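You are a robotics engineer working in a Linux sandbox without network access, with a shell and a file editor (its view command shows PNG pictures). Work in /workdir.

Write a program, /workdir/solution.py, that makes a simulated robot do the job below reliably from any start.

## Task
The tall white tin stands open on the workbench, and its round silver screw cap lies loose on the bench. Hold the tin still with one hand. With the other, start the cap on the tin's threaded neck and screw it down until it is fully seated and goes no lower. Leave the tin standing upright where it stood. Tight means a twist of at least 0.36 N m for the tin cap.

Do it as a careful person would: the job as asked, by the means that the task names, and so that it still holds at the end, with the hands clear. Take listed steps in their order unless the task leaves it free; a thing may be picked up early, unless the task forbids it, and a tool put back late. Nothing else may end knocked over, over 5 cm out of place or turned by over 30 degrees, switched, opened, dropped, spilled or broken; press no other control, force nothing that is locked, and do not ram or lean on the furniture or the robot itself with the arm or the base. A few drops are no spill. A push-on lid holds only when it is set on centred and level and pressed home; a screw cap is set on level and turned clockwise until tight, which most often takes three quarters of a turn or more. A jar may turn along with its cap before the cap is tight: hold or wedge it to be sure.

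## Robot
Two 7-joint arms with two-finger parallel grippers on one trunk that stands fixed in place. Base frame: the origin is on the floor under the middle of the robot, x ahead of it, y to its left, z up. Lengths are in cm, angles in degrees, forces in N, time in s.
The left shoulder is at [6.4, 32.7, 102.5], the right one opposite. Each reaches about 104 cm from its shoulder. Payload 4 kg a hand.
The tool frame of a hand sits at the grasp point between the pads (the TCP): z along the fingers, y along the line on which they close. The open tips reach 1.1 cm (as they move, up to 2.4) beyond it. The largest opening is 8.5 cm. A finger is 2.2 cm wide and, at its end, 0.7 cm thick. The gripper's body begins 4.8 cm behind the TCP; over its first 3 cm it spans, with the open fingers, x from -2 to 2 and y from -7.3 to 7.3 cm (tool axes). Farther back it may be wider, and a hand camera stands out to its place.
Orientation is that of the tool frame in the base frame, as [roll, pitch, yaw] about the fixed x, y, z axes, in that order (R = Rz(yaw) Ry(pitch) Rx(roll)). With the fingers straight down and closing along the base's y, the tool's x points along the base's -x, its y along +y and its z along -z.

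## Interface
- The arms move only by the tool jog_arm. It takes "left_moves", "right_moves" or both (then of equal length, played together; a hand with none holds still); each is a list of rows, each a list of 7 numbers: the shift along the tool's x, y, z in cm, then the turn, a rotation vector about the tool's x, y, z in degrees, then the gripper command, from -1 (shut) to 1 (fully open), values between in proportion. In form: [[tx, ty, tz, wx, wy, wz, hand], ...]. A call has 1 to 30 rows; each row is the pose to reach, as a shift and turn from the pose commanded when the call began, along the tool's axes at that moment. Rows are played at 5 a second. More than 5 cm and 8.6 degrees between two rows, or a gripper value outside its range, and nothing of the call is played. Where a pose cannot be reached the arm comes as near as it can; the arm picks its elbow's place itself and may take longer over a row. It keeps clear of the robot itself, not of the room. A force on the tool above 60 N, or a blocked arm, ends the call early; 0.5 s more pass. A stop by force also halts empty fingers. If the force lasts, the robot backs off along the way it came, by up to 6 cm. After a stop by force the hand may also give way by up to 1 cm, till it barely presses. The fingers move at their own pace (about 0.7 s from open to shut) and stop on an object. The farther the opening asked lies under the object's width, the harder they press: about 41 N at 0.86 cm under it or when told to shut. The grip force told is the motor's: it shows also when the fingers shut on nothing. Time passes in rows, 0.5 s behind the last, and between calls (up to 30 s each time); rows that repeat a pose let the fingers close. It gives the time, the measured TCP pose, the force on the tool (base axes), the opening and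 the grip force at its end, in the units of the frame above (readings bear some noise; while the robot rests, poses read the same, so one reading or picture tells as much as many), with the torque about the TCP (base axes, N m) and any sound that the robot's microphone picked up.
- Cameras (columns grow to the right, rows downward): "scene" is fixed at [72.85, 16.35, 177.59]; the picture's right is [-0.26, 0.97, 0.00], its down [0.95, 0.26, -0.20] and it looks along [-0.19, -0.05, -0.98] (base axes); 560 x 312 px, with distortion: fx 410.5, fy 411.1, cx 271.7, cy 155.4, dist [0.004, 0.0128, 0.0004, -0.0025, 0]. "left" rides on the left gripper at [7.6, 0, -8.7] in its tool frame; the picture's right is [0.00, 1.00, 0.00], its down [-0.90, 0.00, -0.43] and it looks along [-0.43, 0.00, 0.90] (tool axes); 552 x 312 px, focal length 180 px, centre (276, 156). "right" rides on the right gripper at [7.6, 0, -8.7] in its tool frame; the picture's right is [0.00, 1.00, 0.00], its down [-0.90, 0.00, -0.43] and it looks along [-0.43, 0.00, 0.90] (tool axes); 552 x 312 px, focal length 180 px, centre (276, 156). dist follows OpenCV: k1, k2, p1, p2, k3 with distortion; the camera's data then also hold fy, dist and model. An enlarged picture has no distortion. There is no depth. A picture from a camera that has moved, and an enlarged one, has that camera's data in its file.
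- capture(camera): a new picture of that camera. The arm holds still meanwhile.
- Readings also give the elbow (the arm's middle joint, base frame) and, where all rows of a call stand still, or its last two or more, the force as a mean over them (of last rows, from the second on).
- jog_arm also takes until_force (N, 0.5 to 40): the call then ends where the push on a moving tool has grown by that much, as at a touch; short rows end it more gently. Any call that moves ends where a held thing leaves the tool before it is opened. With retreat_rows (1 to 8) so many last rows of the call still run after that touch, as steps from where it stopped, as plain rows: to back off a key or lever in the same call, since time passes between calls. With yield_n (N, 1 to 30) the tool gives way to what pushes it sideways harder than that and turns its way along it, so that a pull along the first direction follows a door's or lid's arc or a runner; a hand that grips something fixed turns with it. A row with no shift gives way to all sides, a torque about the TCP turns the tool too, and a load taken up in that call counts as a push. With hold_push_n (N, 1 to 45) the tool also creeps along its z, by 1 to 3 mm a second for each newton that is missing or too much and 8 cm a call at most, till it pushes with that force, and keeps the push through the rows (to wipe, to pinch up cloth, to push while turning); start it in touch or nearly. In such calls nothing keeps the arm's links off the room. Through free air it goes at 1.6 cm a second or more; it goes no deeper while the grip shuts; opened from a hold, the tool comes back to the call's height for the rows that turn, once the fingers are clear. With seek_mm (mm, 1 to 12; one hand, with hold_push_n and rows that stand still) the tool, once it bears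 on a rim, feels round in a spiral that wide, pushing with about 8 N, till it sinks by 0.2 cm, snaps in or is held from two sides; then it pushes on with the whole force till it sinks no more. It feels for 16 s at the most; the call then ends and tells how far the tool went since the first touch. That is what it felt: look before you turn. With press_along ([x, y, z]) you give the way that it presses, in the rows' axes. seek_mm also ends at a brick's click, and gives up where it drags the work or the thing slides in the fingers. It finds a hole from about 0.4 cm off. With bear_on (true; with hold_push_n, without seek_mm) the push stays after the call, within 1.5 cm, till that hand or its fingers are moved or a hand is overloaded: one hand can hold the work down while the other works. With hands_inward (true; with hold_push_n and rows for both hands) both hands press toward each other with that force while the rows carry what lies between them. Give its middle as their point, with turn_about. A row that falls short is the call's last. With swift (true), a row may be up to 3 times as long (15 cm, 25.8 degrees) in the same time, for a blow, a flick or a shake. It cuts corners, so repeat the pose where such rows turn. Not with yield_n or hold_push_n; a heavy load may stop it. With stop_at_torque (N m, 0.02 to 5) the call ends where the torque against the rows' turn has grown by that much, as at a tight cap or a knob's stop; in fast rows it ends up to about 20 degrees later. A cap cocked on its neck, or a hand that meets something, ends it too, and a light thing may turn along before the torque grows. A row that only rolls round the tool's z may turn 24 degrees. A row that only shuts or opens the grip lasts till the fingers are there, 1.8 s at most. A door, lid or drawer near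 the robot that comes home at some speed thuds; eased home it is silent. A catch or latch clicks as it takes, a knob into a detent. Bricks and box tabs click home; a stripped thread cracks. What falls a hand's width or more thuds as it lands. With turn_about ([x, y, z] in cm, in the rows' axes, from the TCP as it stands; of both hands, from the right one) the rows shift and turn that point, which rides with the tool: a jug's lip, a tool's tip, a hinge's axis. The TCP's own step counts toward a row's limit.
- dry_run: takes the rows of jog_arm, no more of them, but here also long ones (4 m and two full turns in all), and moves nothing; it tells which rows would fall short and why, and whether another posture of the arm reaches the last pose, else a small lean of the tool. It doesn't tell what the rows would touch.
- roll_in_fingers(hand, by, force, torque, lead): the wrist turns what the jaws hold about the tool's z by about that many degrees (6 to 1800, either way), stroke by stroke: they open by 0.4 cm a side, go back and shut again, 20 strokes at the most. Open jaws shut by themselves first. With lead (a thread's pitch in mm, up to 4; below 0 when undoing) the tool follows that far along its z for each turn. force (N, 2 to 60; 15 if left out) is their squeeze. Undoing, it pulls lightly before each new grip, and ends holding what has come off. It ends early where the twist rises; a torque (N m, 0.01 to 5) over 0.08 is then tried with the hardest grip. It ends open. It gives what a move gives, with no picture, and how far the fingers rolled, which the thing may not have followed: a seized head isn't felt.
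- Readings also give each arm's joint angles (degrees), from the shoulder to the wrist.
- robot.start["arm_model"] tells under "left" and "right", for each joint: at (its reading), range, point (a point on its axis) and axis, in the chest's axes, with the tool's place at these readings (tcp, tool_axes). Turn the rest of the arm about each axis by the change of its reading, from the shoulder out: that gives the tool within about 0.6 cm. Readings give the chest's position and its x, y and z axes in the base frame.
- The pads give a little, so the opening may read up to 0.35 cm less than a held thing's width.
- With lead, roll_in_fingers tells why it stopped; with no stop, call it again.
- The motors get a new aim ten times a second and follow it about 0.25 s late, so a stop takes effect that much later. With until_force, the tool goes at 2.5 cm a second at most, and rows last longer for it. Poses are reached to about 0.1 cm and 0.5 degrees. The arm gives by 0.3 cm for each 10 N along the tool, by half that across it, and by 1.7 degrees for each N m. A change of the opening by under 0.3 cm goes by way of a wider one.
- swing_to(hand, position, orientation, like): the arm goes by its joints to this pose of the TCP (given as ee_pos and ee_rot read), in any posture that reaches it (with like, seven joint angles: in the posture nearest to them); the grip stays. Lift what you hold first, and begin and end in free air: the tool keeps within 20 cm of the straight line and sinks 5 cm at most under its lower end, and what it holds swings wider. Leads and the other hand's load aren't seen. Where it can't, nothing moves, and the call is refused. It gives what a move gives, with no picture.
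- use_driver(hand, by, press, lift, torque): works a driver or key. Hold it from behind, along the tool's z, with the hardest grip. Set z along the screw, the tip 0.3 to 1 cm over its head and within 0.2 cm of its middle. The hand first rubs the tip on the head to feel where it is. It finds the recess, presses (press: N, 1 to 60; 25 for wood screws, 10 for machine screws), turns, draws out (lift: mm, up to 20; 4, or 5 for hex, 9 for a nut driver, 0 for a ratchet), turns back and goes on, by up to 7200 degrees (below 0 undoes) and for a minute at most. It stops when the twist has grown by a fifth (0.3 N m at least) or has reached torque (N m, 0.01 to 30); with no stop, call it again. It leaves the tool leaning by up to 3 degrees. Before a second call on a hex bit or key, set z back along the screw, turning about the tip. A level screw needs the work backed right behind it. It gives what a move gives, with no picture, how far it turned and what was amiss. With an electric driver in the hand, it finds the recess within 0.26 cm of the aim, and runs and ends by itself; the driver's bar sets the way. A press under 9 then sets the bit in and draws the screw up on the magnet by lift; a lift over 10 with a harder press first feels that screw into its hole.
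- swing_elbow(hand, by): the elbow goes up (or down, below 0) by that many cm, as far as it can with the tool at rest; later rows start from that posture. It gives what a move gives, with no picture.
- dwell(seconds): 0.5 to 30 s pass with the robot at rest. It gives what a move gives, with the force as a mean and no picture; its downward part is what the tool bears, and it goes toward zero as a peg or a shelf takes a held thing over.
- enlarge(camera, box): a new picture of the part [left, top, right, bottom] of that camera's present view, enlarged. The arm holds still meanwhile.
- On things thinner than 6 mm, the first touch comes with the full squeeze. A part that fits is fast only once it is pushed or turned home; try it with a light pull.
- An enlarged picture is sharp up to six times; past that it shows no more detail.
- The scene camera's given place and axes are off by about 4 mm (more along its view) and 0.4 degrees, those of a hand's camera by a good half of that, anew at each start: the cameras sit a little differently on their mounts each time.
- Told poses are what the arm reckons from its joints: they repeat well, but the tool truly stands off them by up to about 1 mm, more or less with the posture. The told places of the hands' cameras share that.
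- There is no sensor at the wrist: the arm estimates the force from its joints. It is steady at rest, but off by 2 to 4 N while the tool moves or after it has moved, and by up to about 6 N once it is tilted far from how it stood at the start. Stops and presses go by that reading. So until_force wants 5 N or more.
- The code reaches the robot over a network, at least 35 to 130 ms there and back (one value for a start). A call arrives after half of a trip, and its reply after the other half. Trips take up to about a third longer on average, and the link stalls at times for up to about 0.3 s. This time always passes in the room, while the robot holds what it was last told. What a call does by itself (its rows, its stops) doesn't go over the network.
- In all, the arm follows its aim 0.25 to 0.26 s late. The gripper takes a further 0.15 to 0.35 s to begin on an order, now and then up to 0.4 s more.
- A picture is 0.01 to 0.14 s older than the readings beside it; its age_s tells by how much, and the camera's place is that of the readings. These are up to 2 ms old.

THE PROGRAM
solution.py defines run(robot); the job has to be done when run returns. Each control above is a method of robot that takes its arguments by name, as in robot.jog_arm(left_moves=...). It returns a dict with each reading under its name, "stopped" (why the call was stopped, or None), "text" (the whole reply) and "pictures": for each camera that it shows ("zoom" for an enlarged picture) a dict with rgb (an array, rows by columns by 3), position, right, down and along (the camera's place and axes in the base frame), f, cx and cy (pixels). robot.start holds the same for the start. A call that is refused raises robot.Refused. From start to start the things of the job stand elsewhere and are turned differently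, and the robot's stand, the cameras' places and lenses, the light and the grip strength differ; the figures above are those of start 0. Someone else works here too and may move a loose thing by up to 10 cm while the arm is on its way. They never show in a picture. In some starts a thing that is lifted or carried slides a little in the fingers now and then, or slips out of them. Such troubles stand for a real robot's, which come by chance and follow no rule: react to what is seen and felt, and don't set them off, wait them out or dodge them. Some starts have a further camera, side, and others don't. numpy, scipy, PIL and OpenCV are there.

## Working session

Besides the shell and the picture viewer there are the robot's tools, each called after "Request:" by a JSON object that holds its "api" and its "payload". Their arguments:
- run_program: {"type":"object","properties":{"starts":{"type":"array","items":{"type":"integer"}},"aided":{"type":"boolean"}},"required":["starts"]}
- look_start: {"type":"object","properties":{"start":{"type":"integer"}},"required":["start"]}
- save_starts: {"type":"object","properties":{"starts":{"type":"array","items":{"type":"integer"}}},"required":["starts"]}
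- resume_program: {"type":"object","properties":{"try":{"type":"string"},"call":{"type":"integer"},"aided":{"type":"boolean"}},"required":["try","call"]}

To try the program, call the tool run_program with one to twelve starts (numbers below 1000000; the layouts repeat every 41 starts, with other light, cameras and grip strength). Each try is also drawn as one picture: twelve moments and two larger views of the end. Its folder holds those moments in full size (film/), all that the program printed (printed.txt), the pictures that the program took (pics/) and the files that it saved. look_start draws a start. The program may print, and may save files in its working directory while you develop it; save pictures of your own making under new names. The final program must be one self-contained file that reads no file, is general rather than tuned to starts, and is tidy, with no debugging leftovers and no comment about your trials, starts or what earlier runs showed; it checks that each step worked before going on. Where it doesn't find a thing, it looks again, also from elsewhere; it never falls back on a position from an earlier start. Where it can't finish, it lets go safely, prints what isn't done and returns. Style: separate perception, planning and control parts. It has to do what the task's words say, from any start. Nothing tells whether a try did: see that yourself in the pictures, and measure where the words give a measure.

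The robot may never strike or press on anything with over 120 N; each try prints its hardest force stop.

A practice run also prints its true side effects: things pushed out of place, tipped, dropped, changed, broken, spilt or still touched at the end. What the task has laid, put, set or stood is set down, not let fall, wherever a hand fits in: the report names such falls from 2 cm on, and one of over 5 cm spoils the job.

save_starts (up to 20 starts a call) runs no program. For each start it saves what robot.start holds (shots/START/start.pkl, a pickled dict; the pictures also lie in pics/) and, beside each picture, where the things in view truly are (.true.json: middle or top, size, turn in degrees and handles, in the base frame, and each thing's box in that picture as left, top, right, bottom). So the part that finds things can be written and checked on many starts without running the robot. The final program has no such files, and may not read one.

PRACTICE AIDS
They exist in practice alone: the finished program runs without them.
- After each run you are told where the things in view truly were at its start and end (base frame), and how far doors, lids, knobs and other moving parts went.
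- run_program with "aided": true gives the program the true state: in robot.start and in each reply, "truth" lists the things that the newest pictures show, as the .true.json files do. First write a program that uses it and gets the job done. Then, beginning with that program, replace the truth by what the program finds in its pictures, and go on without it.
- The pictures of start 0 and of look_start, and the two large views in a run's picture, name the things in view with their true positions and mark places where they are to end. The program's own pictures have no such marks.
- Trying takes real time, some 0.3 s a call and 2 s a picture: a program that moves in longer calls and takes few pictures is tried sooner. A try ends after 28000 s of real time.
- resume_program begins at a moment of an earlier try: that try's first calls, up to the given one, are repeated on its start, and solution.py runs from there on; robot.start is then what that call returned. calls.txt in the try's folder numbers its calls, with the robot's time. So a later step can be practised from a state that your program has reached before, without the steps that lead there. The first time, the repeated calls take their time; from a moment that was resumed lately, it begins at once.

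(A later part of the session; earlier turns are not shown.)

```bash
cd /workdir && sed -n 940,1364p solution.py; echo ------; grep -nE "truth|open\(|imread|imwrite|pickle|dbg|TODO" solution.py; cmp solution.py runs/031_start20088/solution.py && echo "same as run"
```

```text
            raised = plan_rise(self.arm, self.joints, self.aim, target.point[2])
            self.go(raised or Pose(at_height(self.aim.point, target.point[2]), self.aim.axes))
        try:
            self.swing_directly(target, posture)
        except Failure:
            self.swing_directly(*next(lookouts(self.arm)))
            self.swing_directly(target, posture)

    def grip(self, opening):
        """Set the fingers; 0 squeezes."""
        self.opening = opening
        self.move([self.aim])


class Holder:
    """The hand that holds the tin still and watches its neck from the side."""

    def __init__(self, hand, plan):
        self.hand, self.plan = hand, plan
        self.way_out = None      # a pose clear of the tin, once the hand is down beside it
        self.mouth = None        # the rim's middle as the arm has it
        self.rim = None          # ... and as the camera sees it
        self.bare_score = None   # of the neck with no cap on it

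    @property
    def has_tin(self):
        return self.hand.holds(2 * TIN_RADIUS)

    def take(self, rim):
        """Close in on the tin, with a new look at each stage, and grip it."""
        hand, azimuth = self.hand, self.plan.azimuth
        hand.swing(self.plan.entry, self.plan.posture)
        hand.opening = MAX_OPENING
        self.way_out = tin_grasp(rim + 3 * UP, azimuth, HOLD_STANDOFF)
        hand.go(self.way_out)
        for reach, least_share, standoff in ((4.5, 0.7, 9.0), (1.2, 0.62, 3.5), (0.8, 0.55, 3.5)):
            view = hand.camera.look()
            rim = measure_tin(view, rim, reach, least_share)
            if rim is None:
                raise Failure("the tin is not where it was seen")
            error = sideways_error(view, hand.pose, hand.read("grip_width")) * hand.pose.axes[:, 1]
            hand.go(tin_grasp(rim - error, azimuth, standoff), step=1.5)
        if hand.feel(3.5 * heading(azimuth), 0.2, 10.0):
            raise Failure("the open fingers met the tin")
        hand.grip(0.0)
        if not self.has_tin:
            raise Failure("the fingers did not get the tin")
        gripped = measure_tin(hand.camera.look(), rim, 0.8, 0.5)
        self.mouth, self.rim = rim - error, rim if gripped is None else gripped
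        self.bare_score = self.measure_neck().score

    def measure_neck(self):
        return measure_cap_side(self.hand.camera.look_closer(self.rim + 0.9 * UP, 3.2), self.rim)

    def see_cap(self):
        """The cap on or just over the neck, or None."""
        side = self.measure_neck()
        return side if side.score > max(self.bare_score + 0.3, 1.35) else None

    def release(self):
        """Open the fingers and draw them straight back."""
        hand = self.hand
        if self.way_out:
            hand.grip(MAX_OPENING)
            hand.rest()
            hand.go(hand.aim.shifted(-3.5 * hand.aim.axes[:, 2]), step=0.25)
            hand.go(self.way_out)
            self.way_out = None

    def sees_tin_standing(self):
        return measure_tin(self.hand.camera.look(), self.rim, 2.0, 0.6) is not None


class Turner:
    """The hand that fetches the cap, sets it on the neck and turns it."""

    def __init__(self, hand, plan, holder):
        self.hand, self.plan, self.holder = hand, plan, holder
        self.neck = None         # the rim's middle as this arm has it
        self.bias = None         # of this hand's camera: ahead and to the left
        self.pick = None         # the way that the hand last went down to the bench
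        self.picked_at = None
        self.depth = START_DEPTH

    @property
    def has_cap(self):
        return self.hand.holds(2 * CAP_RADIUS)

    @property
    def is_at_neck(self):
        return level_distance(self.hand.aim.point, self.holder.mouth) < TIN_RADIUS

    def over_neck(self, rise, tilt):
        return cap_grasp(self.neck + rise * UP, self.plan.side_on, tilt)

    def squeeze_cap(self):
        self.hand.grip(0.0)
        if not self.has_cap:
            raise Failure("the fingers did not get the cap")

    def locate_neck(self):
        """Look down on the mouth from three sides."""
        hand, plan, mouth = self.hand, self.plan, self.holder.mouth
        hand.swing(plan.entry, plan.posture)
        hand.opening = CAP_OPENING
        azimuths, circles = (plan.first, plan.last, plan.middle), []
        for azimuth in azimuths:
            hand.go(*[cap_grasp(mouth + LOOK_RISE * UP, way, plan.tilt)
                      for way in (plan.middle, azimuth)])
            hand.camera.look()
            circles.append(measure_mouth(hand.camera.look_closer(mouth, 3.0), mouth))
        found = all(circles) and split_bias(azimuths, [circle.centre for circle in circles])
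        if not found:
            raise Failure("the tin's mouth is not seen clearly from above")
        self.neck, self.bias = np.append(found[0], mouth[2]), found[1]

    def hover(self, pick, place):
        """Bring the open fingers just over the loose cap.  Returns it as it is seen from there."""
        hand, expected = self.hand, place
        hand.opening = CAP_OPENING
        hand.go(pick.high)
        self.pick = pick
        error = self.bias @ [heading(pick.azimuth), heading(pick.azimuth + 90)]
        for _ in range(3):
            hand.go(pick.above(place))
            cap = hand.camera.find_cap(place, 4.0)
            if cap is None or level_distance(cap.foot, expected) > 2.5:
                break
            place, before = cap.foot - error, place
            if level_distance(place, before) < 0.8:
                return replace(cap, foot=place)
        raise Failure("the cap is not where it was seen")

    def grip_lying(self, cap):
        """Feel for the bench, whose height the cameras tell only roughly, and grip the cap over it."""
        hand, pick = self.hand, self.pick
        hand.go(pick.grasp(cap + (CAP_HEIGHT + 0.5) * UP), step=1.0)
        touch = hand.feel(-(CAP_HEIGHT + 2.5) * UP)
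        bench = touch and touch.to_base(pad_corner(CAP_OPENING))[2]
        if touch is None or bench > cap[2] + 2 * CAP_HEIGHT / 3:
            raise Failure("the fingers did not come down on the bench beside the cap")
        self.picked_at, self.neck[2] = at_height(cap, bench), bench + TIN_HEIGHT
        hand.go(pick.grasp(self.picked_at), step=0.3)
        self.squeeze_cap()

    def turn_over(self, cap, landing):
        """Stand the overturned cap on edge and topple it on to its open side."""
        hand, holder = self.hand, self.holder
        hand.go(self.pick.high)
        plan = plan_turn_over(hand.arm, hand.joints, cap, landing, holder.mouth, holder.plan)
        if plan is None:
            raise OutOfReach("there is no room to turn the cap over")
        self.grip_lying(self.hover(plan.pick, cap).foot)
        hand.go(*plan.rolling, step=1.5)
        hand.feel(-1.8 * UP)
        hand.grip(CAP_OPENING)
        hand.go(plan.toppling[0], step=1.0)
        hand.grip(0.0)
        hand.go(*plan.toppling[1:], step=0.4)
        hand.go(*plan.unrolling)
        self.withdraw()

    def topple(self, cap, landing):
        """Push a cap that stands on edge over with the shut fingers."""
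        hand, holder = self.hand, self.holder
        hand.go(self.pick.high)
        plan = plan_topple(hand.arm, hand.joints, cap, landing, holder.mouth, holder.plan)
        if plan is None:
            raise OutOfReach("there is no room to lay the cap flat")
        self.pick, moves = plan
        hand.go(self.pick.high, moves[0])
        hand.grip(0.0)
        hand.go(*moves[1:], step=0.4)
        self.withdraw()

    def fetch(self, place, landing):
        """Carry the cap over the neck; False if it lay the wrong way up and was tipped instead."""
        hand, holder = self.hand, self.holder
        pick = plan_fetch(hand.arm, hand.joints, place, holder.mouth, holder.plan, self.plan)
        if pick is None:
            raise OutOfReach("the free hand cannot get at the cap")
        cap = self.hover(pick, place)
        landing = at_height(landing, self.neck[2] - TIN_HEIGHT)
        if cap.axis is not None:
            self.topple(cap, landing)
        elif cap.overturned:
            self.turn_over(cap.foot, landing)
        else:
            self.grip_lying(cap.foot)
            hand.go(pick.above(self.picked_at), pick.high, self.over_neck(CARRY_RISE, pick.tilt),
                    step=1.5)
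        return self.has_cap

    def lift_off(self, side):
        """Take a cap that sits askew off the neck."""
        hand = self.hand
        place = side.offset * np.cross(UP, side.toward) + side.height * UP
        hand.opening = CAP_OPENING
        hand.go(self.over_neck(CARRY_RISE, self.plan.tilt))
        hand.go(self.over_neck(0.0, self.plan.tilt).shifted(place), step=0.5)
        self.squeeze_cap()
        if hand.feel((CARRY_RISE - side.height) * UP, force=10.0):
            hand.grip(CAP_OPENING)
            self.stroke(-self.plan.sweep)
            raise Failure("the cap was stuck askew on the neck")

    def set_on(self):
        """Lower the held cap over the neck until it rests on the thread, and let go of it."""
        hand = self.hand
        grasp = self.over_neck(HOVER_RISE, tilt_of(hand.aim))
        for _ in range(3):
            hand.go(grasp, step=1.0)
            side = self.holder.see_cap()
            if side is None:
                raise Failure("the cap is not seen over the neck")
            if side.is_level and abs(side.offset) < 0.12:
                break
            grasp = recentred(grasp, side, self.neck)
        on_rim = hand.aim.point[2] - side.height
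        touch = hand.feel(-(side.height + SEATED_DEPTH + 0.5) * UP)
        if touch and on_rim - touch.point[2] < 0.4:
            hand.seek_down()
            touch = hand.aim
        if not self.has_cap or touch is None or on_rim - touch.point[2] < 0.4:
            raise Failure("the cap did not go over the neck")
        hand.grip(CAP_OPENING)
        self.depth = START_DEPTH
        self.rise()

    @property
    def twist(self):
        """The clockwise twist between the hands, from the latest readings of both."""
        return (self.hand.read("moment")[2] - self.holder.hand.read("moment")[2]) / 2

    def mean_twist(self):
        twists = [self.twist]
        for _ in range(3):
            self.hand.call("dwell", seconds=0.5)
            twists.append(self.twist)
        return float(np.mean(twists))

    def stroke(self, sweep):
        """Grip the cap, turn it clockwise by the sweep or until it is firm, and let go.

        Returns the twist that the cap still bore at the end.
        """
        hand, plan = self.hand, self.plan
        azimuth, piece = plan.middle + sweep / 2, np.copysign(PIECE, sweep)
        present = azimuth + wrapped(azimuth_of(hand.aim.axes[:, 0]) - azimuth)
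        hand.opening = CAP_OPENING
        hand.go(*arc_round(self.neck - self.depth * UP, plan.tilt, present, azimuth), step=1.0)
        self.squeeze_cap()
        slack = self.twist
        for _ in range(round(sweep / piece)):
            self.depth = np.clip(self.depth + PITCH * piece / 360, START_DEPTH, SEATED_DEPTH)
            hand.move(arc_round(self.neck - (self.depth + PRESS_DEPTH) * UP, plan.tilt,
                                azimuth, azimuth - piece), settle=0)
            azimuth -= piece
            if self.twist - slack > FIRM:
                break
        loaded = self.mean_twist()
        hand.grip(CAP_OPENING)
        if not self.holder.has_tin:
            raise Failure("the tin slipped out of the holding hand")
        return loaded - self.mean_twist()

    def rise(self):
        """Lift the open fingers off the cap, out of the holder's view of it."""
        hand = self.hand
        hand.rest()
        hand.go(hand.aim.shifted((START_DEPTH + CARRY_RISE) * UP), step=1.0)

    def put_back(self):
        """Set the held cap down where it was picked up."""
        hand, pick = self.hand, self.pick
        if self.is_at_neck:
            hand.go(self.over_neck(CARRY_RISE, pick.tilt), pick.high, step=1.5)
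        hand.go(pick.above(self.picked_at), step=1.5)
        hand.feel(-(CAP_HEIGHT + LOOK_RISE + 1.0) * UP)
        hand.grip(CAP_OPENING)

    def withdraw(self):
        """Put down what is held and go back to the entry, high over everything."""
        hand = self.hand
        if self.has_cap and self.pick:
            self.put_back()
        hand.grip(CAP_OPENING)
        if hand.aim.point[2] < self.holder.mouth[2] + CARRY_RISE:
            self.rise()
            if self.pick and not self.is_at_neck:
                hand.go(self.pick.high)
        hand.swing(self.plan.entry, self.plan.posture)


# ================================================================= the job

ATTEMPTS = 12
MOST_STROKES = 24
SHORT_SWEEP = 20.0       # of a stroke once the cap resists
RESISTING = 0.22         # the twist from which it is taken to do so


class Job:
    """Holds the tin, starts the cap and screws it down; each step can be taken up again."""

    def __init__(self, robot):
        readings = dict(robot.start)
        self.hands = {side: Hand(robot, side, readings) for side in ("left", "right")}
        self.fixed_cameras = [Camera(robot, name) for name in robot.start["pictures"]
                              if name not in self.hands]
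        self.workplace = np.array(robot.start["chest position"]) + [55.0, 0.0, -8.0]
        self.holder = self.turner = None
        self.cap = None          # where the lying cap was seen, until a hand goes for it
        self.cap_home = None     # where it lay first: a free place on the bench
        self.strokes = 0

    def cameras(self, free_hands):
        """Each camera as it stands; then again, with the free hands moved to other places."""
        yield from self.fixed_cameras + [hand.camera for hand in self.hands.values()]
        for hand in free_hands:
            for pose, posture in lookouts(hand.arm):
                with suppress(Failure):
                    hand.swing(pose, posture)
                yield from [hand.camera] + self.fixed_cameras

    def find_tin(self):
        for camera in self.cameras(self.hands.values()):
            mouth = camera.find_tin(self.workplace)
            if mouth is not None:
                return mouth
        raise Failure("the open tin is not found")

    def find_cap(self, mouth, free_hands):
        for camera in self.cameras(free_hands):
            cap = camera.find_cap(mouth - TIN_HEIGHT * UP, 45.0)
            if cap:
                return cap.foot
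        raise OutOfReach("the cap is not found on the bench")

    def hold_tin(self):
        mouth = self.find_tin()
        self.cap = self.find_cap(mouth, self.hands.values())
        arms = [hand.arm for hand in self.hands.values()]
        holder, turner, hold, turn = plan_job(arms, mouth, self.cap)
        self.holder = Holder(self.hands[holder], hold)
        self.turner = Turner(self.hands[turner], turn, self.holder)
        self.holder.take(mouth)
        if self.cap_home is None:
            self.cap_home = self.cap

    def fetch_cap(self):
        turner, mouth = self.turner, self.holder.mouth
        for _ in range(4):
            cap, self.cap = self.cap, None
            if cap is None:
                cap = self.find_cap(mouth, [turner.hand])
                turner.withdraw()
            if turner.fetch(at_height(cap, mouth[2] - TIN_HEIGHT), self.cap_home):
                return
        raise Failure("the cap still lies the wrong way up")

    def start_cap(self):
        """Have the cap rest level on the thread."""
        if self.turner.neck is None:
            self.turner.locate_neck()
        side = self.holder.see_cap() if self.cap is None else None
        for _ in range(3):
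            if side and side.is_started:
                return
            if side:
                self.turner.lift_off(side)
            else:
                self.fetch_cap()
            self.turner.set_on()
            side = self.holder.see_cap()
        if not (side and side.is_started):
            raise Failure("the cap does not rest level on the thread")

    def screw_down(self):
        """Turn until the cap has resisted three strokes in a row.  Returns the twist that it bore."""
        turner, borne = self.turner, []
        while len(borne) < 3 or max(borne[1:]) < TIGHT:
            if self.strokes == MOST_STROKES:
                raise Failure("the cap does not grow tight")
            self.strokes += 1
            twist = turner.stroke(SHORT_SWEEP if borne else turner.plan.sweep)
            borne = borne + [twist] if twist > RESISTING else []
        turner.rise()
        side = self.holder.see_cap()
        if not (side and side.is_seated):
            raise Failure("the cap is tight but not seen fully seated")
        return max(borne[1:])

    def carry_out(self):
        if not (self.holder and self.holder.has_tin):
            self.hold_tin()
        self.start_cap()
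        return self.screw_down()

    def clear_hands(self, keep_tin):
        """Take the turning hand away and, unless the tin is to be kept, the holding hand."""
        if self.holder and self.holder.mouth is not None:
            with suppress(Failure):
                self.turner.withdraw()
        if self.holder and not (keep_tin and self.holder.has_tin):
            with suppress(Failure):
                self.holder.release()


def run(robot):
    job = Job(robot)
    for _ in range(ATTEMPTS):
        try:
            twist = job.carry_out()
        except Failure as failure:
            print(f"Setback: {failure}.")
            job.clear_hands(keep_tin=not isinstance(failure, OutOfReach))
        else:
            job.clear_hands(keep_tin=False)
            print(f"The cap is seated and bore a twist of {twist:.2f} N m.")
            print("The tin stands where it stood." if job.holder.sees_tin_standing()
                  else "Not confirmed: the tin is not seen standing in its place.")
            return
    job.clear_hands(keep_tin=False)
    print("Not done: the cap is not screwed down tight.")
------
same as run
```

```bash
cd /workdir && for d in runs/024_* runs/025_* runs/026_* runs/027_* runs/030_* runs/031_*; do n=$(grep -c "left the tool" $d/printed.txt); o=$(grep "Setback" $d/printed.txt | grep -v "left the tool" | sort | uniq -c | tr '\n' ';' | cut -c1-200); nd=$(grep -c "^Not" $d/printed.txt); if [ "$n" != 0 ] || [ -n "$o" ] || [ "$nd" != 0 ]; then echo "$d slips=$n notdone=$nd other: $o"; fi; done; echo; cat runs/030_*/printed.txt runs/031_*/printed.txt | grep -o "twist of [0-9.]*" | awk '{print $3}' | sort -n | tr '\n' ' '; echo; cat runs/030_*/printed.txt runs/031_*/printed.txt | grep -c "seated and bore"
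```

```text
runs/024_start38 slips=1 notdone=0 other: 
runs/025_start129 slips=1 notdone=0 other: 
runs/025_start46 slips=1 notdone=0 other: 
runs/027_start2197 slips=0 notdone=1 other:      12 Setback: the fingers did not come down on the bench beside the cap.;
runs/027_start2450 slips=1 notdone=0 other: 
runs/030_start9079 slips=2 notdone=1 other:      10 Setback: the cap is not found on the bench.;
runs/031_start20074 slips=2 notdone=0 other: 

0.53 0.58 0.58 0.59 0.59 0.60 0.64 0.64 0.65 0.65 0.67 0.69 0.69 0.72 0.75 0.77 0.77 0.79 0.79 0.80 0.84 0.89 0.94 
23
```

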